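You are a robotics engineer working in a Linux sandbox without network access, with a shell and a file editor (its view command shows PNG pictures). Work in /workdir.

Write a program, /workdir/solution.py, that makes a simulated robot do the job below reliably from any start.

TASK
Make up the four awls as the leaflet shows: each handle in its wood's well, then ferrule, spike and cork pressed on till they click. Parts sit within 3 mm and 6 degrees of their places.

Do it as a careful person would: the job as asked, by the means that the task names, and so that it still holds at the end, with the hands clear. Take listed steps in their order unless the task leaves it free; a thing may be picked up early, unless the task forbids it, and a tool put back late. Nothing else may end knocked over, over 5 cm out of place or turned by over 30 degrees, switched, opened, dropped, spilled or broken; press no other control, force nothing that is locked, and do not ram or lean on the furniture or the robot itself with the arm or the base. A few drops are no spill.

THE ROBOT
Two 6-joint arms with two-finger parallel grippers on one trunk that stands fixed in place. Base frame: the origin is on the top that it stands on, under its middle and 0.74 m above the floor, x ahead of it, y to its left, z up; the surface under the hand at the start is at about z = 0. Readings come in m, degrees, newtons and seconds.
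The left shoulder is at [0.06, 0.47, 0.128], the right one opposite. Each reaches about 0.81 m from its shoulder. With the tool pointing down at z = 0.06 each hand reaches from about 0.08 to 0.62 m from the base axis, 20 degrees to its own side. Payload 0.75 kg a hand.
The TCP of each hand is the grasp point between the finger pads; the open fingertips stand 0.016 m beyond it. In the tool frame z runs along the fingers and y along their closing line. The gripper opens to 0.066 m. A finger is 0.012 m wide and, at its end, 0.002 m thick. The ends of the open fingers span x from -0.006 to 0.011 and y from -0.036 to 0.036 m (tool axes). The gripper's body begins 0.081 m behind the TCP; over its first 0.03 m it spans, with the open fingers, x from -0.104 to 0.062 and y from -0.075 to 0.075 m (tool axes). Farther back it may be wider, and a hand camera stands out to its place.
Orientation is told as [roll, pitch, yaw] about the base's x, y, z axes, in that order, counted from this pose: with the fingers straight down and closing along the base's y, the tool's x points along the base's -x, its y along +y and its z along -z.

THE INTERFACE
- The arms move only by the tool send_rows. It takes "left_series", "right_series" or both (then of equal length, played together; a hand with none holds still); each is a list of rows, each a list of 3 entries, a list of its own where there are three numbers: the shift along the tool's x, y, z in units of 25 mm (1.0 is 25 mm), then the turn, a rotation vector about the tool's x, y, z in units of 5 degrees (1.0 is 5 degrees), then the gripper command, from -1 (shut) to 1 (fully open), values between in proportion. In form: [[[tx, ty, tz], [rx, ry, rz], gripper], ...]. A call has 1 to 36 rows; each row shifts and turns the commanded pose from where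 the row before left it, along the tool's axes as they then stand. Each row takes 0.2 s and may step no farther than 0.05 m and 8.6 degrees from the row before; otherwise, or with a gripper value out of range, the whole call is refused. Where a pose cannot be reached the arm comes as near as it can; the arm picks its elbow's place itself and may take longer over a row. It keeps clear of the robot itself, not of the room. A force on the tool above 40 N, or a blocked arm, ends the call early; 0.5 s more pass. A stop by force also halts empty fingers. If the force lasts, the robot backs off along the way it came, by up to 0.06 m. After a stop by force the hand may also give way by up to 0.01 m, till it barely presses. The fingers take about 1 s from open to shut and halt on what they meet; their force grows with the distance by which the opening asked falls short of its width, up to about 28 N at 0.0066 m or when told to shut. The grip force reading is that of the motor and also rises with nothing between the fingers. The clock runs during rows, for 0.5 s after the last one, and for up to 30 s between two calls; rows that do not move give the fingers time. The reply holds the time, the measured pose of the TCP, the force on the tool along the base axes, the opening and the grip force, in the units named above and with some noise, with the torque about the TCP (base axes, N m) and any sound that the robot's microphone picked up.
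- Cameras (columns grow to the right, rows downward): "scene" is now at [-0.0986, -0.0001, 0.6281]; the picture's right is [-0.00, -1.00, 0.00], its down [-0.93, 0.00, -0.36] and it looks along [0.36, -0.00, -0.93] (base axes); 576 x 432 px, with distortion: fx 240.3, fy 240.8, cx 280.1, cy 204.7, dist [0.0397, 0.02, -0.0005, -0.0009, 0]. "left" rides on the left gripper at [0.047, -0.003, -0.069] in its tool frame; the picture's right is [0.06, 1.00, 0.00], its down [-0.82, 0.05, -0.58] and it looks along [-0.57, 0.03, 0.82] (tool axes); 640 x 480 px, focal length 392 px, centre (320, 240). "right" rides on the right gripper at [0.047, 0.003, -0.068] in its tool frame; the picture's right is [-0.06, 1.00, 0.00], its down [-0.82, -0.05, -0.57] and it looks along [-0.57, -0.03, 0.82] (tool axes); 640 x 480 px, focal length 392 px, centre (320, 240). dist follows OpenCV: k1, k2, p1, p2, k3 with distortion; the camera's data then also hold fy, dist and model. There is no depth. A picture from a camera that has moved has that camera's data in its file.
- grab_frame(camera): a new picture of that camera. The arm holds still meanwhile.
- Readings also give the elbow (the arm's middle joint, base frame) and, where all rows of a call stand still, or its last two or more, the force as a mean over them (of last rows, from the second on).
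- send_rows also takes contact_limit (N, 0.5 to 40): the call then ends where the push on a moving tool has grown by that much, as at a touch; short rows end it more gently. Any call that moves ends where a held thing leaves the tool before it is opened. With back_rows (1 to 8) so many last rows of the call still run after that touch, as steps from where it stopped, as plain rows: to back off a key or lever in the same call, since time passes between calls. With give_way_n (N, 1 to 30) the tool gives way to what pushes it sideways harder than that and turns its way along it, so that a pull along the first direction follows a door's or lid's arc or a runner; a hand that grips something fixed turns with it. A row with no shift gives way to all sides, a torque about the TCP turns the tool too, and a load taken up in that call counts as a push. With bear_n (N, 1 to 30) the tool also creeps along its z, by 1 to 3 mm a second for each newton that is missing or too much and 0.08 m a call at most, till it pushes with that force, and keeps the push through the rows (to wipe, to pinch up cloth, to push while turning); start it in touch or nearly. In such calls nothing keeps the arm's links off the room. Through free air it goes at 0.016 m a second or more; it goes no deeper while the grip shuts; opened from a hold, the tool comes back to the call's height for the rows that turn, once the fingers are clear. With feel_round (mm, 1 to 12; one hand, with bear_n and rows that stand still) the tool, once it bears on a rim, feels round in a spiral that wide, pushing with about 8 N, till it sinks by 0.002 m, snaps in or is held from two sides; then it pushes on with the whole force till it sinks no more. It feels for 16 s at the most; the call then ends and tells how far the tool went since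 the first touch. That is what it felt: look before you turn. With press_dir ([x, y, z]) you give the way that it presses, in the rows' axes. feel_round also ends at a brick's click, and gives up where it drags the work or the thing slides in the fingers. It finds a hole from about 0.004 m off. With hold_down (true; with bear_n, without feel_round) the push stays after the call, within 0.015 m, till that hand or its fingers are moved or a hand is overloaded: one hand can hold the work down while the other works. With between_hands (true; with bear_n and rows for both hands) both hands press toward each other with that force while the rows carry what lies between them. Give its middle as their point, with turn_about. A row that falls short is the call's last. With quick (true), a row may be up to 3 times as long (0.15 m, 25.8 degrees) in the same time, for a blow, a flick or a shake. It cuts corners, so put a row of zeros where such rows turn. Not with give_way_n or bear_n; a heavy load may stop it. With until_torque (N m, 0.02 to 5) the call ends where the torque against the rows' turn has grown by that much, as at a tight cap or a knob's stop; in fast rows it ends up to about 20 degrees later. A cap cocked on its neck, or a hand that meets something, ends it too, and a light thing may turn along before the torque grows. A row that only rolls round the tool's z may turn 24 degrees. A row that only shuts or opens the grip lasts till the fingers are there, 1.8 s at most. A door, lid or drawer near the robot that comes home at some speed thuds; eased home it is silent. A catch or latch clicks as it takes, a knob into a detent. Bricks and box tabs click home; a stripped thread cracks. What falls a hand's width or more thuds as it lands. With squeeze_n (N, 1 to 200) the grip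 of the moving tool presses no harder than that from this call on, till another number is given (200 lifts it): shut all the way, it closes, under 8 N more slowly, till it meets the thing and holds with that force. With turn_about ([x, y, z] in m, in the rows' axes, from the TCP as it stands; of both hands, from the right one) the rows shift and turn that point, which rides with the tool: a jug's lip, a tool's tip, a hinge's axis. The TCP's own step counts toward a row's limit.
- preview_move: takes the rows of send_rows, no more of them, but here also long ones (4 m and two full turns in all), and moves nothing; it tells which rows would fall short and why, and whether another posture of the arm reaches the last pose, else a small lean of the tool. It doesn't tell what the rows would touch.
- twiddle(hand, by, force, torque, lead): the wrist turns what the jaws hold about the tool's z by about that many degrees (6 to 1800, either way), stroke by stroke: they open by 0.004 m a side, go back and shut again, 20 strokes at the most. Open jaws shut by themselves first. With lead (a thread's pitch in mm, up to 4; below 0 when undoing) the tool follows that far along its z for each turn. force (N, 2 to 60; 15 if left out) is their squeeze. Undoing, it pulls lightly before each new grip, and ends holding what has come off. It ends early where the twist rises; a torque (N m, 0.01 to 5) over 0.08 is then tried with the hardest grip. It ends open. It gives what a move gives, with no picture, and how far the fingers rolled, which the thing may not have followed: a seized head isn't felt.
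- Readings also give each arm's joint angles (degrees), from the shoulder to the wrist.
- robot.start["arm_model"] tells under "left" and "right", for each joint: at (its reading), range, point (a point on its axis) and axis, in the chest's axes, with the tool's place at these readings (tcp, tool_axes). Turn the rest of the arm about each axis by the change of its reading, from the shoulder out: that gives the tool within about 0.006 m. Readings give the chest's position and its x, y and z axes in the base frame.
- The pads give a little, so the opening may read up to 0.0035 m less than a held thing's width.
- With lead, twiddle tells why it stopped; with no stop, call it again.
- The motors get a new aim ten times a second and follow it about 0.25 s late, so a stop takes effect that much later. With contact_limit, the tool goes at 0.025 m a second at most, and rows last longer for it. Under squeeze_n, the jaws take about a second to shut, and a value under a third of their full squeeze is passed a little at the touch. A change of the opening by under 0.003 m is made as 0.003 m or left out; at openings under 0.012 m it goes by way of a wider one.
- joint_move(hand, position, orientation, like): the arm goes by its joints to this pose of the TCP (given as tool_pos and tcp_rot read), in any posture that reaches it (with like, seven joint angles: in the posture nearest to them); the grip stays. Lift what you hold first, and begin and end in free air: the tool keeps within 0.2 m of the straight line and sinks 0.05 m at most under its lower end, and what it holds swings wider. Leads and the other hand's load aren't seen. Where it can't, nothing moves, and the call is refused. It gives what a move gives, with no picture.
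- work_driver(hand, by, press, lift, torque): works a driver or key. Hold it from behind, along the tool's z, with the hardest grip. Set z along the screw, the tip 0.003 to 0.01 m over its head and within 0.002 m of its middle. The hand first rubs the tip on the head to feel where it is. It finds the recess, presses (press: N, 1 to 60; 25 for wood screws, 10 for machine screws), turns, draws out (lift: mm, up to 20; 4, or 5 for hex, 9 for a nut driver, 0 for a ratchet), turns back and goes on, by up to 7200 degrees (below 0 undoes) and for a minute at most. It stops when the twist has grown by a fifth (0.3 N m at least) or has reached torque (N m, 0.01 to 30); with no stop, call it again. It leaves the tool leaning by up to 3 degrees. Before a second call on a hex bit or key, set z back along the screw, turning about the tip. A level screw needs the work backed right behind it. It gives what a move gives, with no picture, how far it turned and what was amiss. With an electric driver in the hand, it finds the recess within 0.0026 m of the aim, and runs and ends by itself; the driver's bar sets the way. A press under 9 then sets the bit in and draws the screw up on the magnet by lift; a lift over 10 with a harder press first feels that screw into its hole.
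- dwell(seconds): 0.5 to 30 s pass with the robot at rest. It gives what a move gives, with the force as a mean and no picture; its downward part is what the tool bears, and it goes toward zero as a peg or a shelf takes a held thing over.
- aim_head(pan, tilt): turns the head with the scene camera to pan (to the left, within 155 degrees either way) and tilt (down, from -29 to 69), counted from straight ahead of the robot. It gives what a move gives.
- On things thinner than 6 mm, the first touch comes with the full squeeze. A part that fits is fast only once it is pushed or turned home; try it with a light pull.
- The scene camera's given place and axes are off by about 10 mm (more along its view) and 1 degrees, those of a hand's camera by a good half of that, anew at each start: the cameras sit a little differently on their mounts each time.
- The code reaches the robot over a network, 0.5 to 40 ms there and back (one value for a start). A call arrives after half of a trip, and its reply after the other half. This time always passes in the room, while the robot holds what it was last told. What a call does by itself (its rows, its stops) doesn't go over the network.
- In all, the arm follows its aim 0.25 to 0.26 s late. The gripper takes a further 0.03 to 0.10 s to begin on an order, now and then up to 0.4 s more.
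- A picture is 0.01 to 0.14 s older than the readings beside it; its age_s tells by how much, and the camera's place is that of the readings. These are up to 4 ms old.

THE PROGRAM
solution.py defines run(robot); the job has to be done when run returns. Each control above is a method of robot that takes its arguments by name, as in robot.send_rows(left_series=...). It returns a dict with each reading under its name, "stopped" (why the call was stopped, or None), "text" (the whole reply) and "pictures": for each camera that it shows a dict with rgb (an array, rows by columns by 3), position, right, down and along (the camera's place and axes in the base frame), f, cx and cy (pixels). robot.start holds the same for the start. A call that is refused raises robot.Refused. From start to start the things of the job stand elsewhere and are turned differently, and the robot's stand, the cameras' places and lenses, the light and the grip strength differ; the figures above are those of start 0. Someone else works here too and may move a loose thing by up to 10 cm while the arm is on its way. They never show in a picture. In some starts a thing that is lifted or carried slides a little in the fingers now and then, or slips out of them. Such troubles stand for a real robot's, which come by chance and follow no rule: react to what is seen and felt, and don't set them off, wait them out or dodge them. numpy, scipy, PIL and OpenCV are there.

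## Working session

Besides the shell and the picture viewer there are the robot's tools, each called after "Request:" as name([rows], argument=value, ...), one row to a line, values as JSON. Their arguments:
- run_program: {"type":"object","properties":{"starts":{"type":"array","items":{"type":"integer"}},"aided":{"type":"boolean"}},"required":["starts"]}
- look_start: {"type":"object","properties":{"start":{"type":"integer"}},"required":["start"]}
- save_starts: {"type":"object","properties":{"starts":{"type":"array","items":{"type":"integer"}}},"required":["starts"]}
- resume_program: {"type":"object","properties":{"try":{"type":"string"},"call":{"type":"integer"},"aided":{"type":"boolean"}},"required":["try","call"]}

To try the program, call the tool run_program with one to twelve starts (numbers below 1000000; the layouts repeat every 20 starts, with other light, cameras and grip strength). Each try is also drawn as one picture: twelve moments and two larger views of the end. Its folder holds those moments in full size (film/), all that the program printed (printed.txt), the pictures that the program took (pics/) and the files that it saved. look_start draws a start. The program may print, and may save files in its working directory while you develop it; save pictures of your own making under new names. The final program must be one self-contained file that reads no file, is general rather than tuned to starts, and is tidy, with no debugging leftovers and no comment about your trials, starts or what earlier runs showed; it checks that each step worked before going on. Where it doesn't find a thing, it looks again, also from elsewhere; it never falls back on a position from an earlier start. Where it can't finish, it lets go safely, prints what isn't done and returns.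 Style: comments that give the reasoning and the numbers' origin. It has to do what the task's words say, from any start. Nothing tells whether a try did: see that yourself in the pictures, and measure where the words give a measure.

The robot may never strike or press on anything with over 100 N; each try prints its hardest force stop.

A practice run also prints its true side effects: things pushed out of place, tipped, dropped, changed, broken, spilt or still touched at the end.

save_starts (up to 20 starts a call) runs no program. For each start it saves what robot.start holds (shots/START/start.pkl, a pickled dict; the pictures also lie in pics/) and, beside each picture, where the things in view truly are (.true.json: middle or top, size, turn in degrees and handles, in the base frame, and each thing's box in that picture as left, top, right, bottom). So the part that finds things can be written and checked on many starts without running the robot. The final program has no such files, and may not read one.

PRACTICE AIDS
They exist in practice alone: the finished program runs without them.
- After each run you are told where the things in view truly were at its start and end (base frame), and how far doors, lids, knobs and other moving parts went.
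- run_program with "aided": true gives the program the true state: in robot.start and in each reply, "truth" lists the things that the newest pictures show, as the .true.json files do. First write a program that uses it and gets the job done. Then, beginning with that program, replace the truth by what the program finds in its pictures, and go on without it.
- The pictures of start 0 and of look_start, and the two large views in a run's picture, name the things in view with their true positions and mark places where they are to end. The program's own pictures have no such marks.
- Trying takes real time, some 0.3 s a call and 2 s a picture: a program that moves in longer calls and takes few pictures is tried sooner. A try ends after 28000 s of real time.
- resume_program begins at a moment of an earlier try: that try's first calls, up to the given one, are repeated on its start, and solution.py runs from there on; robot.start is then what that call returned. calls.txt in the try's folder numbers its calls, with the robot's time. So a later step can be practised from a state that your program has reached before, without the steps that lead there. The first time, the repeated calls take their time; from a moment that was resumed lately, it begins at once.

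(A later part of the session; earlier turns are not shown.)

```bash
cd /workdir && cat src/i_job.py
```

```text
# ---------------------------------------------------------------- the job

class Job:
    """Works through the leaflet. Every move is chosen from what the bench holds at that moment, so
    after a setback the work simply goes on from what is seen."""

    def __init__(self, robot):
        self.robot, self.bench = robot, Bench(robot)
        self.room, self.planner = self.bench.room, Planner(self.bench)
        self.ways, self.deliveries = [], 0  # for the held part: where it may go, and how often that has been tried

    @contextmanager
    def attempt(self, arm, T):
        """A pose stays on the planner's list of failures unless the work at it goes through."""
        self.planner.failed.append((arm, T))
        yield
        self.planner.failed.pop()

    # ---- the hand's moves

    def approach(self, arm, part, T, opening, gap=0.0):
        """Brings the empty hand to a pose at a part, or a gap above it, looking twice on the way. Returns the pose as corrected."""
        arm.set_opening(opening, wait=False)
        self.room.travel(arm, shifted(T, 0.09 * way_back(T)))
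        station = (apply(T, PAD) - part.world[:3, 3]) @ part.world[:3, 2] * UP
        for far in (True, False):
            before = part.world
            self.bench.see(arm, part, far)
            R = rotation_onto(before[:3, 2], part.world[:3, 2]) if not part.on_end else np.eye(3)
            moved = pose(apply(part.world, station), R) @ pose(-apply(before, station)) @ T
            note('approach', part.kind.name, far, twist_to(T, moved) * TW)  #D
            if (length(twist_to(T, moved).reshape(2, 3)) > [0.015, 15 * DEG]).any():
                raise Setback(f"the {part.kind.name} was not where it had been")
            T = off_table(moved, opening)
            if far:
                way = arm.solve(np.array([shifted(T, back * way_back(T)) for back in (0, 0.03, 0.06)]))
                if self.room.clearance(arm, way, opening, self.bench.company(part.parent) + [part], landing=True).min() < -1.5 * MM:
                    raise Setback(f"something stood in the way to the {part.kind.name}")
            arm.slide(shifted(T, 0.03 * way_back(T) if far else gap * UP))
        for _ in range(2):
            pad, goal = apply(arm.hand.T, PAD), apply(T, PAD) + gap * UP
            note('trim', (goal - pad) / MM)  #D
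            if length(goal - pad) < 1.2 * MM:  # every move errs by about half of that
                break
            arm.trim(pad, goal)
        return T

    def withdraw(self, arm, opening):
        arm.set_opening(opening)
        arm.held = None
        arm.slide(0.06 * way_back(arm.hand.T))

    def leave(self, arm, part):
        """Withdraws from a part, and if it sits in something, sees afresh that both stand as they should."""
        self.withdraw(arm, part.kind.opening)
        if part.parent:
            arm.sighted.clear()
            self.bench.see(arm, part, far=False)

    def take(self, arm, part, T):
        kind, depth = part.kind, self.planner.resting(part).depth
        self.approach(arm, part, T, kind.opening)
        arm.set_opening(0)
        note('grip', kind.name, arm.opening / MM)  #D
        if not kind.fits(arm.opening):
            self.withdraw(arm, kind.opening)
            raise Setback(f"the fingers missed the {kind.name}")
        # The pads have centred it between them.
        part.attach(arm.hand)
        axis, pad = part.T[:3, 2], apply(part.T, UP * kind.station)
        part.T = pose(pad * [1, 0, 1], rotation_onto(axis, axis * [1, 0, 1])) @ pose(-pad) @ part.T
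        part.hold, part.seated, arm.held = part.T, False, part
        arm.slide((depth + HOVER) * UP, step=0.005)
        arm.slide(way_in(arm.hand.T))
        self.bench.see_held(arm, self.bench.look(arm))

    def drag(self, part):
        """Draws a part along the table, where it cannot fall however it sits in the fingers."""
        arm, T, shift = self.planner.choose_drag(part)
        with self.attempt(arm, T):
            self.approach(arm, part, T, DRAG_OPENING)
            arm.set_opening(0)
            note('pinch', arm.opening / MM)  #D
            arm.slide(shift + 2 * MM * UP, step=0.005)
            part.T, part.range = shifted(part.T, shift), 1
            self.withdraw(arm, DRAG_OPENING)
        self.bench.notice(arm, self.bench.look(arm), keen=True)

    def straighten(self):
        """Sets a wedged awl upright by its topmost part. Tells whether there was one."""
        for handle in self.bench.of_kind(HANDLES):
            if handle.wedged:
                top = max(self.bench.riders(handle), key=lambda part: STEPS.index(part.kind))
                arm, T = self.planner.choose_pinch(top)
                with self.attempt(arm, T):
                    self.approach(arm, top, T, top.kind.opening)
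                    arm.set_opening(0)
                    note('straighten', arm.opening / MM, handle.T[:2, 2] / DEG)  #D
                    arm.slide(self.bench.rack.T @ self.bench.socket(handle) @ inverse(handle.world) @ arm.hand.T, step=0.003)
                    handle.wedged = False
                    self.leave(arm, top)
                return True
        return False

    def over(self, arm, stop, height):
        """The tool pose that holds the part in line with its stop, at a height over the mouth."""
        T, axis = arm.held.world, UP if stop.parent else stop.world[:3, 2]
        return pose(stop.mouth + height * UP, rotation_onto(T[:3, 2], axis)) @ pose(-T[:3, 3]) @ arm.hand.T

    def size_up(self, arm, base=None):
        """Looks at the held part, and at the awl or block that it is to go in."""
        picture = self.bench.look(arm)
        if isinstance(base, Part):
            share = self.bench.see_base(arm, picture, base)
            note('base', share, base.T[:3, 3] / MM, base.T[:2, 2] / DEG)  #D
        self.bench.see_held(arm, picture)
        if not arm.held.kind.fits(arm.opening):
            raise Setback(f"the {arm.held.kind.name} was not between the fingers")
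        return picture

    def insert(self, arm, stop):
        """Lines the part up and dips it in. One picture tells least along its line of sight, so further tries go that way."""
        part, further = arm.held, 0
        for offset in (0, 0, 1.5, -1.5, 3, -3):
            picture = self.size_up(arm, stop.parent)
            for _ in range(2):
                note('line up', (stop.mouth + HOVER * UP - part.world[:3, 3]) / MM, 'axis', part.world[:2, 2] / DEG)  #D
                if length(stop.mouth + HOVER * UP - part.world[:3, 3]) < 3 * MM and angle_between(part.world[:3, 2], UP) < 2 * DEG:
                    break
                arm.slide(self.over(arm, stop, HOVER))
                picture = self.size_up(arm, stop.parent)
            aim = stop.mouth + (further + offset * MM) * unit((part.world[:3, 3] - picture.eye) * [1, 1, 0])
            for _ in range(3):
                if length((aim - part.world[:3, 3])[:2]) > 0.8 * MM:
                    arm.trim(part.world[:3, 3], aim + 0.8 * HOVER * UP)
                    note('trimmed', (part.world[:3, 3] - aim) / MM)  #D
            arm.feel_down(part.world[:3, 3], aim - 6 * MM * UP)
            note('dipped', offset, further / MM, (part.world[:3, 3] - aim) / MM, self.robot.last[arm.side + '_force'])  #D
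            self.size_up(arm)
            sunk = stop.mouth[2] - part.world[2, 3]
            note('dipped seen', (part.world[:3, 3] - stop.mouth) / MM)  #D
            if sunk > 4 * MM:
                return
            # A foot that seems to be below the rim on which it stands is nearer to the camera than it seems.
            further = np.clip(0.5 * sunk, -1.2 * MM, 1.2 * MM)
            arm.trim(part.world[:3, 3], aim + HOVER * UP)
        raise Setback(f"the {part.kind.name} would not go in")

    def lower(self, arm, stop):
        """Lowers the part until it is borne, which must be at about the right height: beside a spike, a cork goes down just as easily."""
        part, rest = arm.held, stop.world[:3, 3]
        if stop.parent and part.world[2, 3] > rest[2] + 7 * MM:
            arm.slide(self.over(arm, stop, 5 * MM - stop.depth), step=0.004)
            note('lowered', (part.world[:3, 3] - rest) / MM, self.robot.last[arm.side + '_force'])  #D
        borne = arm.feel_down(part.world[:3, 3], rest - 7 * MM * UP)
        arm.relax()
        if not borne or part.world[2, 3] - rest[2] > 5 * MM + 0.1 * stop.depth:
            arm.slide((stop.mouth[2] + HOVER - part.world[2, 3]) * UP, step=0.004)
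            raise Setback(f"the {part.kind.name} did not come to rest in its place")

    def deliver(self, arm, stop, T):
        """Takes the held part to a stop and leaves it there."""
        part, kind, clicks = arm.held, arm.held.kind, arm.clicks
        self.room.travel(arm, shifted(T, (stop.depth + HOVER) * UP + way_in(T)))
        hold = part.T
        picture = self.size_up(arm, stop.parent)
        if (length(twist_to(hold, part.T).reshape(2, 3)) > [0.012, 8 * DEG]).any():
            raise Setback(f"the {kind.name} slid in the fingers")
        if not stop.parent:
            self.bench.notice(arm, picture, keen=False)
            if any(length(other.middle - stop.mouth) < 0.025 for other in self.bench.parts):
                raise Setback("the place for setting down was taken")
        arm.slide(self.over(arm, stop, HOVER))
        if stop.parent:
            self.insert(arm, stop)
        else:
            self.size_up(arm)
        self.lower(arm, stop)
        part.parent, part.T, part.range = stop.parent, stop.T, 0.2
        part.clicked = arm.clicks > clicks and bool(self.bench.company(stop.parent))
        part.seated = stop.final or part.clicked
        self.leave(arm, part)

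    def press(self, part):
        """Presses a part that sits on its awl till it clicks."""
        kind = part.kind
        arm, T, point, opening = self.planner.choose_press(part)
        clicks, gap = arm.clicks, 0 if kind is SPIKES else 3 * MM
        with self.attempt(arm, T):
            T = self.approach(arm, part, T, opening, gap)
            if kind is SPIKES:
                arm.set_opening(0)
                note('grip', kind.name, arm.opening / MM)  #D
            else:
                arm.feel_down(apply(arm.hand.T, point), apply(T, point) - 7 * MM * UP)
            # The stiffest, the ferrule, takes 15 to 24 N on top of the joints' friction. What bears 30 N twice was home already.
            part.presses += arm.clicks == clicks and arm.press(apply(arm.hand.T, point), 30, 7 * MM)
            part.clicked = arm.clicks > clicks or part.presses == 2
            if kind is not SPIKES:
                arm.slide(6 * MM * UP)
            self.leave(arm, part)
            if not part.clicked:
                raise Setback(f"the {kind.name} did not click")

    # ---- the order of things

    def goals(self, kind, parts, early):
        """Where parts may go to stay. Spikes fill the wells from the far end, so that an empty handle
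        nearer to the block can pass them from one arm to the other."""
        if kind is HANDLES:
            return [Stop(kind, self.bench.socket(part), self.bench.rack, True, part.wood) for part in parts]
        handles = self.bench.wanting(SPIKES if early else kind)
        if kind is SPIKES:
            handles = [max(handles, key=lambda handle: length(handle.middle - parts[0].middle))]
        return [Stop(kind, pose(UP * kind.home), handle, True) for handle in handles]

    def put_down(self):
        """Takes a held part to its next stop, or after three failures to any relay, to be gripped anew. Tells whether there was one."""
        for arm in self.bench.arms:
            if arm.held:
                self.deliveries += 1
                stop, T = self.planner.choose_stop(arm, self.ways if self.deliveries <= 3 else [])
                with self.attempt(arm, T):
                    self.deliver(arm, stop, T)
                return True
        return False

    def advance(self, kind, early=False):
        """Does the next thing toward fitting all parts of a kind, or if early toward having them where they
        can be reached later. Tells whether there was any."""
        bench = self.bench
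        if self.put_down() or self.straighten():
            return True
        seated = [part for part in bench.of_kind(kind) if part.seated]
        for part in seated:
            if not part.clicked and kind is not HANDLES:
                self.press(part)
                return True

        def spare():
            return [part for part in bench.of_kind(kind) if not part.seated and not any(part.wood == other.wood for other in seated if other.wood)]

        wanted = 4 - len(seated) if kind is HANDLES else len(bench.wanting(SPIKES if early else kind))
        # A part that has just gone missing is sought at once, lest the hand land on it.
        near = bench.last_place.pop(kind, None)
        bench.search(lambda: len(spare()) >= wanted, near, 12 if near is not None else 0)
        if not wanted or not bench.search(spare, near):
            return False
        plan = self.planner.choose_grip(spare(), self.goals(kind, spare(), early), early)
        if plan and plan.arm:
            self.ways, self.deliveries = plan.ways, 0
            with self.attempt(plan.arm, plan.T):
                self.take(plan.arm, plan.part, plan.T)
        elif plan and not plan.part.parent:
            self.drag(plan.part)
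        elif plan:
            raise Setback(f"the {kind.name} was out of reach")
        return bool(plan)

    def inspect(self):
        """Looks once more at each cork that is on, and so at its awl."""
        if self.straighten():
            return True
        for cork in [part for part in self.bench.of_kind(CORKS) if part.clicked]:
            arm, T, _, opening = self.planner.choose_press(cork)
            with self.attempt(arm, T):
                self.room.travel(arm, shifted(T, 0.09 * way_back(T)))
                self.bench.see(arm, cork, far=True)

    def recover(self):
        """Finds out whether a held part is still there, and lifts the hands clear."""
        for arm in self.bench.arms:
            try:
                if arm.held:
                    arm.set_opening(0)
                    if not arm.held.kind.fits(arm.opening):
                        self.bench.forget(arm.held)
                        arm.held = None
                elif arm.grip == -1:
                    arm.set_opening(arm.opening + 0.014)
                if arm.hand.T[2, 3] < 0.2:
                    arm.slide(0.04 * UP)
                arm.get_in_step()
            except (Setback, self.robot.Refused) as trouble:
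                print("While backing off:", trouble)

    def persist(self, step, patience):
        """Repeats a step until it has nothing more to do, or has failed too often."""
        while patience:
            try:
                if not step():
                    return True
            except Exception as trouble:  # besides setbacks: a refused call, or a fit with nothing to go on
                print("Setback:", trouble)
                isinstance(trouble, Setback) or traceback.print_exc(file=sys.stdout)  #D
                note('SETBACK', trouble)  #D
                patience -= 1
                self.recover()
        return False

    def survey(self, most):
        self.bench.search(lambda: all(len(self.bench.of_kind(kind)) >= 4 for kind in STEPS), most=most)

    def work(self):
        self.persist(lambda: self.survey(25), 3)
        for kind in STEPS:
            if kind is SPIKES:
                self.persist(lambda: self.survey(25), 3)
                self.persist(lambda: self.advance(CORKS, early=True), 6)
            self.persist(lambda: self.advance(kind), 12)
        self.persist(self.inspect, 4)

    def undone(self):
        done = {(part.parent.wood if part.clicked else part.wood, part.kind)
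                for part in self.bench.parts if part.clicked or (part.seated and part.kind is HANDLES)}
        return [f"the {kind.name} of the {wood.lower()} awl" for kind in STEPS for wood in WOODS if (wood, kind) not in done]

    def run(self):
        if self.persist(self.bench.draw_back, 3) and self.persist(self.bench.prepare, 3):
            self.work()
            if self.undone():
                self.work()
        self.ways = []
        self.persist(self.put_down, 4)
        for arm in self.bench.arms:
            self.persist(lambda: self.room.park(arm), 3)
        print("Not done: " + ", ".join(self.undone()) if self.undone() else "All four awls are made up.")
```

```bash
cd /workdir && cat src/g_bench.py
```

```text
# ---------------------------------------------------------------- what is on the table

def grid(*axes):
    return np.stack(np.meshgrid(*axes, indexing="ij"), -1).reshape(-1, len(axes))


class Bench:
    """What is known of the table, and the looking that keeps it up to date."""

    def __init__(self, robot):
        self.robot, self.calibration, self.parts = robot, Calibration(), []
        self.arms = [Arm(robot, side, self.calibration) for side in ("left", "right")]
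        self.rack = self.calibration.rack
        self.leaflet = Body(LEAFLET, np.eye(4), self.rack)
        self.room = Room(self.arms, [], self.parts)
        self.woods = []  # as the wells' labels name them
        self.last_place = {}  # for each kind, where one was last missed
        self.missed = set()  # the kinds of which one has gone missing, and may have fallen
        # The block and what stands in it, for as long as its place is not known.
        self.block = Part(HOLDER, np.eye(4))
        self.stock = [self.block] + [Part(SPIKES, pose(hole), self.block) for hole in BLOCK_HOLES]

    def of_kind(self, kind):
        return [part for part in self.parts if part.kind is kind]

    def loose(self):
        """The parts that stand or lie on the table."""
        return [part for part in self.parts if part.parent is None and part is not self.block]

    def wanting(self, kind):
        """The awls whose next part is of this kind."""
        return [handle for handle in self.of_kind(HANDLES)
                if handle.seated and sum(part.clicked for part in self.riders(handle)) == STEPS.index(kind) - 1]

    def riders(self, body):
        """The parts that are this body or ride on it."""
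        return [part for part in self.parts if part.rides_on(body)]

    def company(self, base):
        """The awl that a part is put on, with all that is on it: the fingers have to come close to those."""
        return self.riders(base) if getattr(base, "kind", None) is HANDLES else []

    def blockers(self, arm):
        return [arm.hand] + self.room.fixtures + self.parts

    def socket(self, handle):
        """The pose, on the rack, of a handle that stands in its wood's well."""
        return pose(WELLS[self.woods.index(handle.wood)] - UP * HANDLES.entry)

    def forget(self, part):
        self.last_place[part.kind] = part.middle
        note('forget', part.kind.name, part.middle / MM)  #D
        if part is self.block:
            self.stock = self.riders(part)
        self.missed.add(part.kind)
        for rider in self.riders(part):
            self.parts.remove(rider)

    # ---- getting to know the robot and the rack

    def draw_back(self):
        """Straight back toward the shoulders is safe whatever stands ahead."""
        for arm in self.arms:
            arm.slide(arm.chain.shoulder + 0.24 * heading(arm.q[0]) + 0.15 * UP - arm.hand.T[:3, 3], step=0.03)
            arm.get_in_step()

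    def prepare(self):
        """Finds the rack and the leaflet, calibrates the arms and reads the labels."""
        for arm in self.arms:
            self.room.park(arm)
        for pan, tilt in ((0, 60), (0, 68), (15, 55), (-15, 55), (0, 45)):
            self.robot.aim_head(pan=pan, tilt=tilt)
            shot = self.robot.grab_frame(camera="scene")["pictures"]["scene"]
            found = find_rack(Picture(shot, Body(None, camera_pose(shot))))
            if found:
                break
        else:
            raise Setback("the rack and the leaflet were not found")
        self.calibration.place_rack(found[0])
        self.leaflet.T = found[1]
        self.room.fixtures = [self.rack, self.leaflet, Body(WALLS, pose(found[1][:3, 3] * [1, 0, 1]), self.rack)]
        likeness = sum(self.calibrate(arm) for arm in self.arms)
        orders = sorted((likeness[range(4), order].sum(), order) for order in permutations(range(4)))
        if orders[-1][0] - orders[-2][0] < 0.5:
            raise Setback("the labels could not be read")
        self.woods = [list(WOODS)[k] for k in orders[-1][1]]
        self.calibration.fix_rack()
        note('woods', self.woods, 'rack', self.calibration.x[24:] * [1e3, 1e3, 1e3, 57.3], 'leaflet', self.leaflet.T[:3, 3] / MM)  #D

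    def calibrate(self, arm):
        """Finds the fingers in the hand's camera, then views the rack from postures as unlike each other
        as can be. Returns what the labels look like in those views."""
        for azimuth, lean in ((0, 0), (-30, -20), (-60, 0), (20, -20)):
            self.room.travel(arm, pose(arm.chain.shoulder + [0.2, 0, 0.14], attitude(arm.outward * azimuth * DEG, lean * DEG)))
            if arm.find_fingers(arm.picture()):
                break
        else:
            raise Setback("the fingers were not found in the hand's picture")
        azimuth, lean, distance, along = grid(np.arange(-110, 31, 14), np.arange(-30, 41, 10), (0.22, 0.26, 0.3, 0.34), (0, 0.05, 0.1)).T
        R = attitude(arm.outward * azimuth * DEG, lean * DEG)
        sight = R @ unit(arm.camera.T[:3, 2] - 0.25 * arm.camera.T[:3, 1])  # passes clear of the fingertips
        target = apply(self.rack.T, np.outer(arm.outward * along, [0, 1, 0]) - [0.01, 0, 0])
        T = pose(target - sight * distance[:, None] - R @ arm.camera.T[:3, 3], R)
        q = arm.solve(T)
        usable = (arm.spare(q).min(1) > 3 * DEG) & (T[:, 2, 3] > 0.16) & (sight[:, 2] < -0.5)
        usable[usable] = self.room.clearance(arm, q[usable], arm.WIDEST, landing=True) > 0.05
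        novelty, likeness, seen = np.minimum(1, 1.2 - np.abs(lean) / 60), np.zeros((4, 4)), 0
        for _ in range(14):
            k = np.where(usable, novelty - 3 * distance - along, -np.inf).argmax()
            novelty = np.minimum(novelty if seen else 1, length(q - q[k]))
            usable[k] = False
            self.room.travel(arm, T[k])
            picture = arm.picture()
            before = arm.hand.T  #D
            if self.calibration.update(arm, picture, [arm.hand]):
                likeness += read_labels(picture, self.rack, [arm.hand])
                seen += 1
            note('cal', arm.side, seen, azimuth[k], lean[k], distance[k], twist_to(before, arm.hand.T) * TW)  #D
            if seen == 7:
                break
        if seen < 3:
            raise Setback("the rack was not found in the hand's pictures")
        return likeness

    # ---- looking

    def look(self, arm):
        """A picture from where the hand is. The first in a posture that shows the rack corrects the hand's pose."""
        picture = arm.picture()
        if not arm.corrected:
            before = arm.hand.T  #D
            self.calibration.update(arm, picture, self.blockers(arm))
            note('look', arm.side, arm.corrected, twist_to(before, arm.hand.T) * TW)  #D
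        return picture

    def refit(self, body, picture, arm, expected, doubt, slack=0.0, reaches=(6, 4, 3, 2, 2), least=25):
        """Fits a body together with the parts that ride on it, if need be after sliding it by up to slack. A poor fit
        leaves it where it was. Returns the share of the outline that was found, or None if too little is in view."""
        kept, blockers = body.T, self.blockers(arm)
        views = [(picture, part) for part in [body] + [part for part in self.parts if part.parent is body]]

        def attempt():
            qualities, covariance = fit(views, [(body, expected, doubt)], blockers, reaches)
            count, found, close = np.sum([q.count * np.array([1, q.share, q.closeness]) for q in qualities], axis=0)
            return Quality(found / max(count, 1), count, close / max(count, 1)), body.T, covariance

        quality, T, covariance = attempt()
        if slack and quality.share < 0.9 and quality.count > 2 * least:
            body.T = kept
            lead = max((part for _, part in views), key=lambda part: len(picture.outline(part, blockers)[0]))
            found = picture.search(lead, blockers, slack * picture.f / length(lead.middle - picture.eye), blur=2)[1]
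            body.world = shifted(body.world, (found - lead.world)[:3, 3])
            again = attempt()
            note('  slid', body.kind.name, quality.share, again[0].share)  #D
            if again[0].closeness > quality.closeness + 0.05:
                quality, T, covariance = again
        good = quality.count >= least and quality.share > 0.5
        body.T, body.covariance = (T, covariance) if good else (kept, np.linalg.inv(doubt))
        return quality.share if quality.count >= least else None

    def notice(self, arm, picture, keen):
        """Brings the loose things up to date with a picture."""
        self.refit(self.leaflet, picture, arm, self.leaflet.world, spread([3, 4, 0.01], [0.01, 0.01, 0.5]), 0, (12, 6, 3, 2), 40)
        loose = [part for part in self.parts if part.parent is None]
        # A block that is out of place is left to be found anew.
        shown = [block for block in self.of_kind(HOLDER) if (self.see_block(arm, picture, block) or 1) > 0.82]
        known = [arm.hand] + self.room.fixtures + [part for part in self.parts if part.parent or part in shown]
        backdrop = Backdrop(picture, known, self.room.robot_balls(arm))
        for part in loose:
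            seen, stands_out, _ = backdrop.within(part)
            if seen > 0.5 and stands_out < 0.25 and backdrop.in_range(part.middle, picture.eye):
                self.forget(part)
        kinds = {kind: (kind is not SPIKES or kind in self.missed) * (1 + keen + (keen and kind in self.missed))
                 for kind in (HOLDER, HANDLES, CORKS, FERRULES, SPIKES)}
        for part in backdrop.discover(kinds, known):
            self.enter(part)
            if part.kind is HOLDER:
                self.see_block(arm, picture, self.block)

    def enter(self, new):
        """Adds a thing that was seen, or takes it for a known one. A nearer view counts for more."""
        if new.kind is HOLDER:  # it looks the same either way round
            self.block.T = new.T @ pose(R=about(Z, np.pi * (self.block.T[:3, 0] @ new.T[:3, 0] < 0)))
            self.parts += self.stock
            self.stock = []
            for part in self.loose():  # a corner of it can pass for a cork
                if BLOCK.solids[0].distance(apply(inverse(new.T), part.middle)) < 4 * MM:
                    self.parts.remove(part)
            note('block', new.middle / MM, azimuth_of(self.block.T[:3, 0]) / DEG, np.r_[new.dbg[0], new.dbg[1], new.dbg[3]])  #D
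            return
        for old in self.loose():
            apart = length(old.middle - new.middle)
            same = old.kind is new.kind and old.wood == new.wood and (old.wood or apart < 0.014)
            if same or (apart < 0.014 and new.range > old.range):
                if same and (new.range < old.range + 0.08 or apart > 0.014):
                    old.T, old.range = new.T, new.range
                return
            if apart < 0.014:
                self.forget(old)
        self.parts.append(new)
        note('new', new.kind.name, new.wood, new.middle / MM, new.slope / DEG, np.r_[new.dbg[0], new.dbg[1], new.dbg[3]])  #D

    def see_block(self, arm, picture, block):
        """The block stands on the table, so any height that the fit gives it is the hand's error in this posture."""
        block.settle()
        scale = picture.f * MM / length(block.middle - picture.eye)  # pixels per mm
        return self.refit(block, picture, arm, block.T, spread([3, 3, 1], [0.2, 0.2, 2]), 0.04, (max(6, 4 * scale), 6, 4, 3, 2, 2), 20)

    def see_awl(self, arm, picture, handle):
        """A handle stands upright on its flat foot, with about a millimetre of play in its well. Its pose also takes up
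        the hand's error, which is larger where the rack has not been seen. The pictures from one posture add up."""
        if handle in arm.sighted:
            doubt = np.linalg.inv(handle.covariance + np.linalg.inv(spread([0.3, 0.3, 0.15], 0.06)))
        else:
            handle.T = self.socket(handle)
            for part in self.riders(handle):
                if part.clicked:
                    part.T = pose(UP * part.kind.home)
            doubt = spread([0.8, 0.8, 0.3], 0.2) if arm.corrected else spread([1.5, 1.5, 1], 0.35)
        arm.sighted.add(handle)
        share = self.refit(handle, picture, arm, handle.world, doubt, 4 * MM, (5, 4, 3, 2, 2), 12)
        if share is None:
            return None
        if share < 0.75:
            share = self.see_wedged(arm, picture, handle, share)
        known, handle.wedged = handle.wedged, share < 0.3 or angle_between(handle.world[:3, 2], UP) > 3 * DEG
        if handle.wedged and not known:
            raise Setback("an awl did not stand upright")
        return share

    def see_wedged(self, arm, picture, handle, upright_share):
        """Pushed aside at its top, an awl can stick at 5 to 8 degrees between the walls of its well. Tries whether that fits far better."""
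        kept, socket, pivot = (handle.T, handle.covariance), self.rack.T @ self.socket(handle), 14 * MM * UP
        guesses = [socket @ pose(pivot + 1.3 * MM * UP, turn(tilt * heading(azimuth))) @ pose(-pivot)
                   for tilt, azimuth in np.radians(grid((4, 7), np.arange(0, 360, 24)))]
        reach = 2.5 * MM * picture.f / length(handle.middle - picture.eye)
        handle.world = picture.search(handle, self.blockers(arm), reach, guesses, blur=2)[1]
        share = self.refit(handle, picture, arm, shifted(socket, 1.3 * MM * UP), spread(1, 5, pivot=pivot), least=40) or 0
        note('wedged?', upright_share, share, handle.T[:3, 3] / MM, handle.T[:2, 2] / DEG)  #D
        if share > max(0.6, upright_share + 0.12):
            return share
        handle.T, handle.covariance = kept
        return upright_share

    def see_base(self, arm, picture, base):
        return self.see_block(arm, picture, base) if base.kind is HOLDER else self.see_awl(arm, picture, base)

    def see(self, arm, part, far):
        """Looks at a part that the hand is coming for, and from afar also at what is around it."""
        picture = self.look(arm)
        if far:
            self.notice(arm, picture, keen=True)
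        if part not in self.parts:
            raise Setback(f"the {part.kind.name} was gone")
        if part.parent is None:
            blockers = self.blockers(arm)
            if far:
                part.T = picture.search(part, blockers, 6 * MM * picture.f / length(part.middle - picture.eye))[1]
            share, part.range = part.fit_on_table(picture, blockers).share, 0.2
        elif part.kind is HANDLES:
            share = self.see_awl(arm, picture, part)
        else:
            base = self.see_base(arm, picture, part.parent)
            share = self.refit(part, picture, arm, part.world, spread([0.4, 0.4, 0.3], 0.7), 4 * MM)
            note('base', base, 'part', share, (part.T[:3, 3]) / MM, part.T[:2, 2] / DEG)  #D
            if not far and share is not None:  # it was there a moment ago
                share = max(share, base or 0)
        note('see', part.kind.name, share)  #D
        part.doubts = part.doubts + 1 if share is not None and share < 0.5 else 0
        # A part that sits in something hardly gets away, so it takes more views to give it up.
        if part.doubts > (2 if part.parent else 0):
            self.forget(part)
        if part.doubts:
            raise Setback(f"the {part.kind.name} was not seen")

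    def see_held(self, arm, picture):
        """Fits the part between the fingers. It can only shift between the pads and turn about their closing line.
        Each fit starts from the hold, lest errors add up; a part that has left it is sought further down and turned."""
        part, axes = arm.held, arm.hand.T[:3, :3]
        pad, part.T = apply(arm.hand.T, PAD), part.hold
        held = part.world
        doubt = spread([0.7, 0.4, 0.9], [0.6, 0.7, 0.6], axes, pad - held[:3, 3])
        share = self.refit(part, picture, arm, held, doubt, 2.5 * MM, (7 if part.kind is SPIKES else 4, 4, 3, 2, 2))
        if share is not None and (share < 0.7 or length(part.world[:3, 3] - held[:3, 3]) > 2.5 * MM):
            first, part.T = part.T, part.hold
            # A spike tilted toward the camera looks just like one that has slid, so there the tilt is taken on trust.
            swing = (0.8 if part.kind is SPIKES else 4) * DEG
            guesses = [pose(pad - UP * sunk * MM, turn(axes[:, 1] * swing * k)) @ pose(-pad) @ held for sunk in range(-3, 13, 3) for k in range(-4, 5)]
            part.world = picture.search(part, self.blockers(arm), 12, guesses, blur=2)[1]
            slides = np.array([np.r_[5 * MM * UP, 0, 0, 0], swing * np.r_[np.cross(axes[:, 1], held[:3, 3] - pad), axes[:, 1]]])
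            again = self.refit(part, picture, arm, held, np.linalg.inv(np.linalg.inv(doubt) + slides.T @ slides)) or 0
            note('held searched', share, again)  #D
            if again > (share - 0.05 if share >= 0.7 else share + 0.1):
                part.hold, share = part.T, again
            else:
                part.T = first
        note('held', share, twist_to(held, part.world) * TW)  #D
        return share

    def search(self, enough, near=None, most=45):
        """Takes one view after another, each showing most of what has been seen least, until enough()."""
        if enough():
            return True
        cells = np.pad(grid(np.arange(-0.06, 0.63, 0.015), np.arange(-0.48, 0.54, 0.015)), ((0, 0), (0, 1)), constant_values=0.008)
        weights = np.exp(-(length(cells - self.rack.T[:3, 3]) / 0.45) ** 2)
        if near is not None:
            weights = 0.05 * weights + np.exp(-(length((cells - near)[:, :2]) / 0.12) ** 2)
        views = [view for arm in self.arms for view in self.views(arm, cells)]
        shows = np.array([seen for _, _, seen in views], float)
        for count in range(most):
            effort = np.array([np.abs(arm.solve(T) - arm.q).max() for arm, T, _ in views])
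            k = (shows @ weights / (2.5 + effort)).argmax()
            arm, T, seen = views[k]
            weights[seen] *= 0.04
            shows[k] = 0
            arm.set_opening(arm.WIDEST, wait=False)
            self.room.travel(arm, T)
            self.notice(arm, self.look(arm), keen=near is not None or count >= 10)
            if enough():
                return True
        return False

    def views(self, arm, cells):
        """Poses from which a hand can look down on the table, and the cells that each shows."""
        radius, bearing, swing, lean = grid((0.2, 0.3, 0.4, 0.5), np.arange(-72, 5, 15), np.arange(-120, 121, 40), (-25, 0)).T
        bearing = arm.outward * bearing * DEG
        T = pose(arm.chain.shoulder * [1, 1, 0] + radius[:, None] * heading(bearing) + 0.22 * UP, attitude(bearing + swing * DEG, lean * DEG))
        T = T[arm.spare(arm.solve(T)).min(1) > 0]
        T = T[self.room.clearance(arm, arm.solve(T), arm.WIDEST, landing=True) > 0.04]
        fingers, bases = finger_shape(0.05), self.room.robot_balls(arm, False)
        for hand in T:
            camera = hand @ arm.camera.T
            local = apply(inverse(camera), cells)
            seen = (np.abs(local[:, :2]) < local[:, 2:] * [0.72, 0.52]).all(1) & Backdrop.in_range(cells, camera[:3, 3])
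            seen &= (length(cells[:, None] - bases[:, :3]) > bases[:, 3]).all(1)
            # Against a wall of its own colour a cork does not show: the table has to be what lies behind it.
            behind = camera[:3, 3] + (cells + 0.015 * UP - camera[:3, 3]) * camera[2, 3] / (camera[2, 3] - 0.023)
            for body, places in product([Body(fingers, hand)] + self.room.solids, (cells, behind)):
                seen[seen] = ~body.hides(camera[:3, 3], places[seen])
            yield arm, hand, seen
```

```bash
cd /workdir && cat src/f_find.py; cat t_surv.py
```

```text
# ---------------------------------------------------------------- finding things

class Kind:
    """What a sort of thing is like. Measures are given in mm along its axis, from its foot.

    colour: the middle and half the range of what Backdrop measures on it. areas: the least and the
    most that it covers in a view (square mm). balls: (station, radius) of balls that cover it.
    lying: the slope of its axis (degrees) when on its side.
    station, width: where it is gripped, and the opening that is read there. entry, home: the height
    over the handle's foot at which its foot meets the awl (or the well), and at which it is seated."""

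    def __init__(self, name, shape, colour, areas, balls=(), lying=None, station=0, width=0, entry=0, home=0):
        self.name, self.shape, self.colour, self.areas, self.lying = name, shape, np.array(colour), areas, lying
        self.balls = np.array([[0, 0, s, r] for s, r in balls]).reshape(-1, 4) * MM
        self.station, self.width, self.entry, self.home = np.array([station, width, entry, home]) * MM
        self.middle = np.vstack(shape.pieces).mean(0)
        self.opening = self.width + 0.014  # on the way to it and from it

    def fits(self, opening):
        """Whether shut fingers that read this opening can have it between them."""
        return abs(opening - self.width) < min(2.5 * MM, self.width / 2)

    def laid(self, place, azimuth, slope):
        """Touching the table, with its middle over a place and its axis rising toward the azimuth by the slope."""
        R = about(Z, azimuth) @ about(Y, np.pi / 2 - slope)
        lowest = (self.shape.profile @ [-np.cos(slope), np.sin(slope)]).min()
        return pose([*(place - R @ self.middle)[:2], -lowest], R)

    def on_side(self, place, azimuth):
        return self.laid(place, azimuth, self.lying * DEG)

    def rests(self, picture, pixel):
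        """The ways in which it can rest with its middle at a pixel: first those in which it is laid
        out, then those in which it may end after a fall, and last those in which it leans on something."""
        if self is HOLDER:
            place = picture.on_level(pixel, self.middle[2]) * [1, 1, 0]
            return [[pose(place, about(Z, a)) for a in np.radians(np.arange(-90, 90, 8))]]

        def poses(slope):
            place = picture.on_level(pixel, apply(self.laid(UP, 0, slope * DEG), self.middle)[2])
            around = 1 if abs(slope) == 90 else 360 if self is HANDLES or slope != self.lying else 180
            return [self.laid(place, a * DEG, slope * DEG) for a in range(0, around, 4 if self is SPIKES else 18)]

        lying, upright = poses(self.lying), poses(90)
        if self in (CORKS, FERRULES):
            return [lying, upright] if self is CORKS else [upright, lying]
        leaning = [T for slope in ((-25, 20, 40, 60) if self is HANDLES else (18, 30, 45, 60)) for T in poses(slope)]
        return [upright, lying, leaning] if self is HANDLES else [lying, [], leaning]


HANDLES = Kind("handle", HANDLE, [(0, 0.5, 0), (0.8, 0.4, 0.5)], (500, 9000),
               [(12, 18.5), (28, 18.5), (44, 14.5), (60, 13), (74, 9)], -4, 75, 11.5, 22.2, 0)
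FERRULES = Kind("ferrule", FERRULE, [(-0.15, 0.33, -0.4), (0.37, 0.08, 0.24)], (50, 900), [(7, 10.5)], 0, 9, 15.8, 80, 66)
SPIKES = Kind("spike", SPIKE, [(0, 0.2, 0), (1, 0.2, 0.2)], (100, 900), [(s, 4) for s in range(2, 92, 8)], 0, 40, 3.7, 80, 56)
CORKS = Kind("cork", CORK, [(0.54, 0.34, -0.24), (0.26, 0.08, 0.08)], (120, 1300), [(6, 10.5), (18, 10)], -3, 16, 14.6, 148, 133)
STEPS = (HANDLES, FERRULES, SPIKES, CORKS)  # in the leaflet's order
HOLDER = Kind("spike block", BLOCK, [(0.55, 0.38, -0.28), (0.3, 0.12, 0.12)], (4500, 20000))
WOODS = {"BLACKWOOD": (-0.7, 0.21, -0.02), "BOXWOOD": (0.54, 0.37, -0.57), "PADAUK": (0.25, 0.9, -0.2), "PURPLEHEART": (-0.22, 0.63, 0.37)}
TABLE_LO, TABLE_HI = np.array([-0.1, -0.5]), np.array([0.68, 0.56])  # the part of the table that the arms reach


class Part(Body):
    """A thing of the job. Its parent is the hand that holds it, or the block or handle that it sits in."""

    def __init__(self, kind, T, parent=None):
        super().__init__(kind.shape, T, parent)
        self.kind, self.wood, self.seated, self.clicked, self.wedged = kind, None, False, False, False
        self.hold = None  # its pose in the hand, as gripped
        self.range = 0  # how far off the camera was that placed it; a poor view counts as farther
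        self.presses = 0  # how often it has been pressed with the full force
        self.doubts = 0  # how many pictures in a row have not shown it where it should be

    @property
    def middle(self):
        return apply(self.world, self.kind.middle)

    @property
    def slope(self):
        return np.pi / 2 - angle_between(self.world[:3, 2], UP)

    @property
    def on_end(self):
        return abs(self.slope) > 75 * DEG

    @property
    def leaning(self):
        return not self.on_end and self.kind in (HANDLES, SPIKES) and abs(self.slope - self.kind.lying * DEG) > 9 * DEG

    def balls(self, T):
        return np.c_[apply(T, self.kind.balls[:, :3]), self.kind.balls[:, 3]]

    def attach(self, parent):
        T, self.parent = self.world, parent
        self.world = T

    def settle(self):
        """Puts it exactly on the table."""
        if self.kind is HOLDER:
            self.T = pose(self.middle * [1, 1, 0], about(Z, azimuth_of(self.T[:3, 0])))
        else:
            slope = np.sign(self.slope) * np.pi / 2 if self.on_end else self.slope if self.leaning or self.kind is HANDLES else self.kind.lying * DEG
            self.T = self.kind.laid(self.middle, azimuth_of(self.T[:3, 2]), slope)

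    def fit_on_table(self, picture, blockers):
        """Lays its outline on the picture's edges. A cork or spike is tried both ways round; the block, at places along its length."""
        guesses, results = [self.T], []
        if self.kind is HOLDER:
            guesses += [self.T @ pose([0, shift * MM, 0]) for shift in (-20, -10, 10, 20)]
        if self.kind in (CORKS, SPIKES):
            guesses.append(self.kind.laid(self.middle, azimuth_of(-self.T[:3, 2]), -self.slope if self.on_end or self.leaning else self.slope))
        for self.T in guesses:
            doubt = spread([4, 4, 0.6], [0.5, 0.5, 10])
            if not self.on_end:
                pitch = 12 if self.leaning else 5 if self.kind is HANDLES else 1.5
                lower_end = self.T[:3, 2] * self.shape.height * (self.leaning and self.slope < 0)
                doubt = spread([4, 4, 0.6], [5, pitch, 12], about(Z, azimuth_of(self.T[:3, 2])), lower_end)
            scale = picture.f * MM / length(self.middle - picture.eye)  # pixels per mm
            reaches = (10,) * (self.kind is HOLDER or self.leaning) + (max(4, 2 * scale), 3, 2, 2)
            results.append((fit([(picture, self)], [(self, self.T, doubt)], blockers, reaches)[0][0], self.T))
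        quality, self.T = max(results, key=lambda result: result[0].closeness)
        self.settle()
        return quality


class Backdrop:
    """Sorts a picture's pixels into bare table, known bodies, and what stands out from the table."""

    def __init__(self, picture, bodies, balls):
        self.picture = picture
        grid = np.stack(np.meshgrid(*[np.arange(1.5, n, 4) for n in picture.size]), -1)
        spots = picture.on_level(grid.reshape(-1, 2), 0)
        rays = unit(picture.rays(grid.reshape(-1, 2)))
        free = (rays[:, 2] < -0.35) & ((spots[:, :2] > TABLE_LO) & (spots[:, :2] < TABLE_HI)).all(1)
        for *centre, radius in balls:
            free &= length(np.cross(rays, centre - picture.eye)) > radius
        for body in bodies:
            free[free] = ~body.hides(picture.eye, spots[free])
        free = cv2.erode(free.reshape(grid.shape[:2]).astype(np.uint8), np.ones((3, 3), np.uint8))
        self.free = cv2.resize(free, tuple(picture.size), interpolation=cv2.INTER_NEAREST)
        # Brightness of red, and red and blue against green, as logarithms: shadows leave the last two alone.
        shade = np.log(cv2.GaussianBlur(picture.rgb, (0, 0), 0.8) + 10)
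        colour = shade[..., [0, 0, 2]] - shade[..., 1:2] * np.float32([0, 1, 1])
        self.colour = colour - (np.median(colour[self.free > 0][::7], 0) if self.free.any() else 0)
        dark = np.clip(-self.colour[..., 0] - 0.4, 0, 0.3) / 4  # blackwood has little colour
        self.thing = np.clip((length(self.colour[..., 1:]) + dark - 0.06) / 0.14, 0, 1).astype(np.float32)

    def window(self, shape, T, margin):
        pixels, depth = self.picture.project(apply(T, np.vstack(shape.pieces)))
        corner = np.floor(pixels.min(0)).astype(int) - margin
        return corner, np.ceil(pixels.max(0)).astype(int) + margin - corner

    def crop(self, image, corner, size):
        return cv2.warpAffine(image, np.c_[np.eye(2), -corner], tuple(size), flags=cv2.INTER_NEAREST)

    def match(self, shape, T, reach):
        """Slides the silhouette over the picture. The score is how much it covers of things, less how
        much there is of them in a rim around it. Returns the best score and the pose for it."""
        corner, size = self.window(shape, T, 6)
        inside = self.picture.silhouette(shape, T, corner, size)
        rim = cv2.dilate(inside, np.ones((11, 11), np.uint8)) - cv2.dilate(inside, np.ones((3, 3), np.uint8))
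        free = self.crop(self.free, corner - reach, size + 2 * reach).astype(np.float32)
        thing = self.crop(self.thing, corner - reach, size + 2 * reach) * free
        (inner, seen), (outer, rim_seen) = [[cv2.matchTemplate(image, mask.astype(np.float32), cv2.TM_CCORR) / mask.sum()
                                             for image in (thing, free)] for mask in (inside, rim)]
        score = inner / np.maximum(seen, 0.75) - outer / np.maximum(rim_seen, 0.3) - 0.1 * (1 - seen)
        _, best, _, at = cv2.minMaxLoc(score)
        middle = apply(T, np.vstack(shape.pieces).mean(0))
        return best, shifted(T, self.picture.on_level(self.picture.project(middle)[0] + at - reach, middle[2]) - middle)

    def within(self, body):
        """The share of the body that is in view, how much of that stands out, and its colour."""
        corner, size = self.window(body.shape, body.world, 2)
        if size.max() > 2000:
            return 0, 0, np.zeros(3)
        inside = self.picture.silhouette(body.shape, body.world, corner, size) > 0
        seen = inside & (self.crop(self.free, corner, size) > 0)
        if not seen.any():
            return 0, 0, np.zeros(3)
        return seen.sum() / inside.sum(), self.crop(self.thing, corner, size)[seen].mean(), np.median(self.crop(self.colour, corner, size)[seen], 0)

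    def explain(self, body):
        mask = self.picture.silhouette(body.shape, body.world, np.zeros(2), self.picture.size)
        self.free[cv2.dilate(mask, np.ones((5, 5), np.uint8)) > 0] = 0

    def blobs(self):
        """Middles, half sizes (pixels) and areas (square mm, across the line of sight) of what stands out."""
        mask = cv2.morphologyEx(((self.thing > 0.7) & (self.free > 0)).astype(np.uint8), cv2.MORPH_OPEN, np.ones((3, 3), np.uint8))
        _, _, stats, middles = cv2.connectedComponentsWithStats(mask)
        for box, middle in zip(stats[1:], middles[1:]):
            place = self.picture.on_level(middle, 0.01)
            area = box[4] * (self.picture.project(place)[1] / self.picture.f / MM) ** 2
            if area > 50 and self.in_range(place if area < 1000 else self.picture.on_level(middle, 0.035), self.picture.eye):
                yield middle, box[2:4] // 2, area

    @staticmethod
    def in_range(places, eye):
        """Small parts are told apart up to 0.45 m away, and looking down by 35 degrees or more."""
        return length(places - eye) < min(0.45, eye[2] / np.sin(35 * DEG))

    def recognise(self, kind, guesses, reach, blockers):
        """Tries these poses for a thing. Returns a merit and the thing, if silhouette, colour and edges
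        agree. The mat's own pale flecks score up to 0.7 as small parts."""
        score, T = max((self.match(kind.shape, T, reach) for T in guesses), key=lambda result: result[0])
        part = Part(kind, T)
        seen, _, colour = self.within(part)
        if seen < 0.65 or score < (0.68 if kind in (FERRULES, CORKS) else 0.55) + (1 - seen) / 2:
            return 0, None
        if (np.abs(colour - kind.colour[0]) > 1.8 * kind.colour[1]).any():
            return 0, None
        quality = part.fit_on_table(self.picture, blockers)
        if kind is HANDLES:  # light changes the brightness more than the hue
            misfit, part.wood = min((length((colour - WOODS[wood]) * [0.5, 1, 1]), wood) for wood in WOODS)
            if misfit > 0.3:
                return 0, None
        part.range = length(part.middle - self.picture.eye) + 1 - seen
        part.dbg = (score, seen, colour, quality)  #D
        least = 0.9 if kind is HOLDER else 0.6  # slid along its length, the block still has 0.8 of its edges right
        return (score + quality.closeness, part) if quality.share > least and score + quality.share > 1.45 else (0, None)

    def discover(self, kinds, blockers):
        """The things that explain the blobs. The largest go first, since they may touch smaller ones.
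        For each kind it is given how many of its ways of resting are to be tried."""
        found, tried = [], []
        while len(tried) < 30:
            fresh = [blob for blob in self.blobs() if all(length(blob[0] - other) > 2 for other in tried)]
            if not fresh:
                break
            pixel, half, area = max(fresh, key=lambda blob: blob[2])
            tried.append(pixel)
            best, thing = 0, None
            for kind in kinds:
                if kind.areas[0] < area < kind.areas[1] and (thing is None or thing.kind is CORKS):
                    for fallen, guesses in enumerate(kind.rests(self.picture, pixel)[:kinds[kind]]):
                        if guesses and (not fallen or best < 1.6):
                            merit, part = self.recognise(kind, guesses, 4 + half // 2, blockers + found)
                            if merit - 0.25 * bool(fallen) > max(best, 1.1):
                                best, thing = merit - 0.25 * bool(fallen), part
                                part.range += 0.3 * bool(fallen)
            if thing:
                found.append(thing)
                self.explain(thing)
        return found


def lettering(word, size):
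    ink = cv2.putText(np.zeros((120, 900), np.uint8), word, (10, 90), cv2.FONT_HERSHEY_SIMPLEX, 3, 255, 12)
    x, y, width, height = cv2.boundingRect(ink)
    return cv2.resize(ink[y:y + height, x:x + width].astype(np.float32), size, interpolation=cv2.INTER_AREA)


def read_labels(picture, rack, blockers):
    """For each well, how like each wood's name its label is; zeros where the label is not in clear view."""
    likeness = np.zeros((4, 4))
    x, y = np.meshgrid(*[np.arange(half - 0.8 * MM, 0.8 * MM - half, -0.25 * MM) for half in LABEL_HALF], indexing="ij")
    for k, well in enumerate(WELLS):
        points = apply(rack.T, well + np.c_[x.ravel() + LABEL_AT[0], y.ravel(), 0 * x.ravel()])
        pixels, depth = picture.project(points)
        if picture.inside(pixels).all() and depth.max() < 0.36 and not any(b.hides(picture.eye, points[::7]).any() for b in blockers):
            grey = picture.sample(pixels.reshape(*x.shape, 2)).mean(2)
            ink = np.clip(1 - grey / np.percentile(grey, 85), 0, 1)
            columns, rows = (np.flatnonzero(inked >= 0.4 * inked.max()) for inked in (ink.max(0), ink.mean(1)))
            ink = cv2.GaussianBlur(ink[rows[0]:rows[-1] + 1, columns[0]:columns[-1] + 1], (0, 0), 1)
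            for j, word in enumerate(WOODS):
                model = cv2.GaussianBlur(lettering(word, ink.shape[::-1]), (0, 0), 2)
                likeness[k, j] = cv2.matchTemplate(ink, model, cv2.TM_CCOEFF_NORMED)[0, 0]
    return likeness


def find_rack(picture):
    """The rack and the leaflet behind it, roughly, from the head's picture: the rack is the bar of pale
    wood that best fills a box of its size. Returns None if there is none."""
    cell = 2 * MM
    x, y = np.meshgrid(np.arange(0.6, 0.05, -cell), np.arange(0.45, -0.45, -cell), indexing="ij")
    shade = np.log(picture.sample(picture.project(np.stack([x, y, 0 * x + RACK_HEIGHT], -1))[0]) + 8)
    red, green, _ = np.moveaxis(shade - np.median(shade, (0, 1)), -1, 0)
    wood = np.clip((red - green) / 0.4, 0, 1) * np.clip(red / 0.6, 0, 1)
    down, across = (np.mgrid[:185, :185] - 92) * cell
    results = []
    for yaw in np.radians(np.arange(-20, 21, 2)):
        beyond = np.maximum(np.abs(across * np.cos(yaw) - down * np.sin(yaw)) - 0.145, np.abs(across * np.sin(yaw) + down * np.cos(yaw)) - 0.04)
        inside, rim = beyond < 0, (beyond >= 0) & (beyond < 0.02)
        _, score, _, (u, v) = cv2.minMaxLoc(cv2.filter2D(wood, -1, inside / inside.sum() - rim / rim.sum()))
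        results.append((score, pose([x[v, u], y[v, u], RACK_HEIGHT], about(Z, yaw))))
    score, T = max(results, key=lambda result: result[0])
    rack = Body(RACK, T)
    rack.T = picture.search(rack, [], 10, [T @ pose([0.012, 0, 0], about(Z, a * DEG)) for a in (-2, 0, 2)], blur=1.2)[1]
    leaflet = Body(LEAFLET, pose([0.16, 0, -RACK_HEIGHT]), rack)
    sure, leaflet.world = picture.search(leaflet, [], 50, [leaflet.world @ pose(R=about(Z, a * DEG)) for a in range(-8, 9, 2)], blur=2)
    for body in (rack, leaflet):
        level = body.world.copy()
        level[2, 3] = RACK_HEIGHT if body is rack else 0
        fit([(picture, body)], [(body, level, spread([20, 20, 0.1], [0.1, 0.1, 3]))], [], (6, 4, 3, 2, 2) if body is leaflet else (3, 2, 2))
    return (rack.T, leaflet.T) if score > 0.3 and sure > 0.5 else None
from dev import *
import dev
LOG=[]
def note(*a): LOG.append((N,)+a)
dev.note=note
T=pickle.load(open('allT.pkl','rb')); mode=int(sys.argv[1])
for s in map(int,sys.argv[2:]):
    d='%s_start%d'%('027' if s<10 else '028',s); log=getlog(d); ck=pickle.load(open(rundir(d)+'/checks.pkl','rb')); n0=min(ck); job=load(d,n0); b=job.bench; LOG.clear(); t0=time.time()
    for i,N in enumerate(frames(log,n0+1)[:24]):
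        arm,pic=shot(job,log,N); b.notice(arm,pic,keen=i>=mode)
    out=[]
    for t in T[s]:
        k=[k for k in STEPS if k.name in t['name']]
        if not k: continue
        e=min([length((p.middle-t['centre'])[:2]) for p in b.of_kind(k[0])],default=1)
        if e>0.011: out.append((t['name'],t['centre'][:2],round(e*1e3)))
    print(s,[len(b.of_kind(k)) for k in STEPS],'views',i+1,'last new',max(l[0] for l in LOG if l[1] in('new','block')),out,[(l[0],l[2],l[3][:2].round().tolist()) for l in LOG if l[1]=='forget'],'t%.0f'%(time.time()-t0),flush=True)
```

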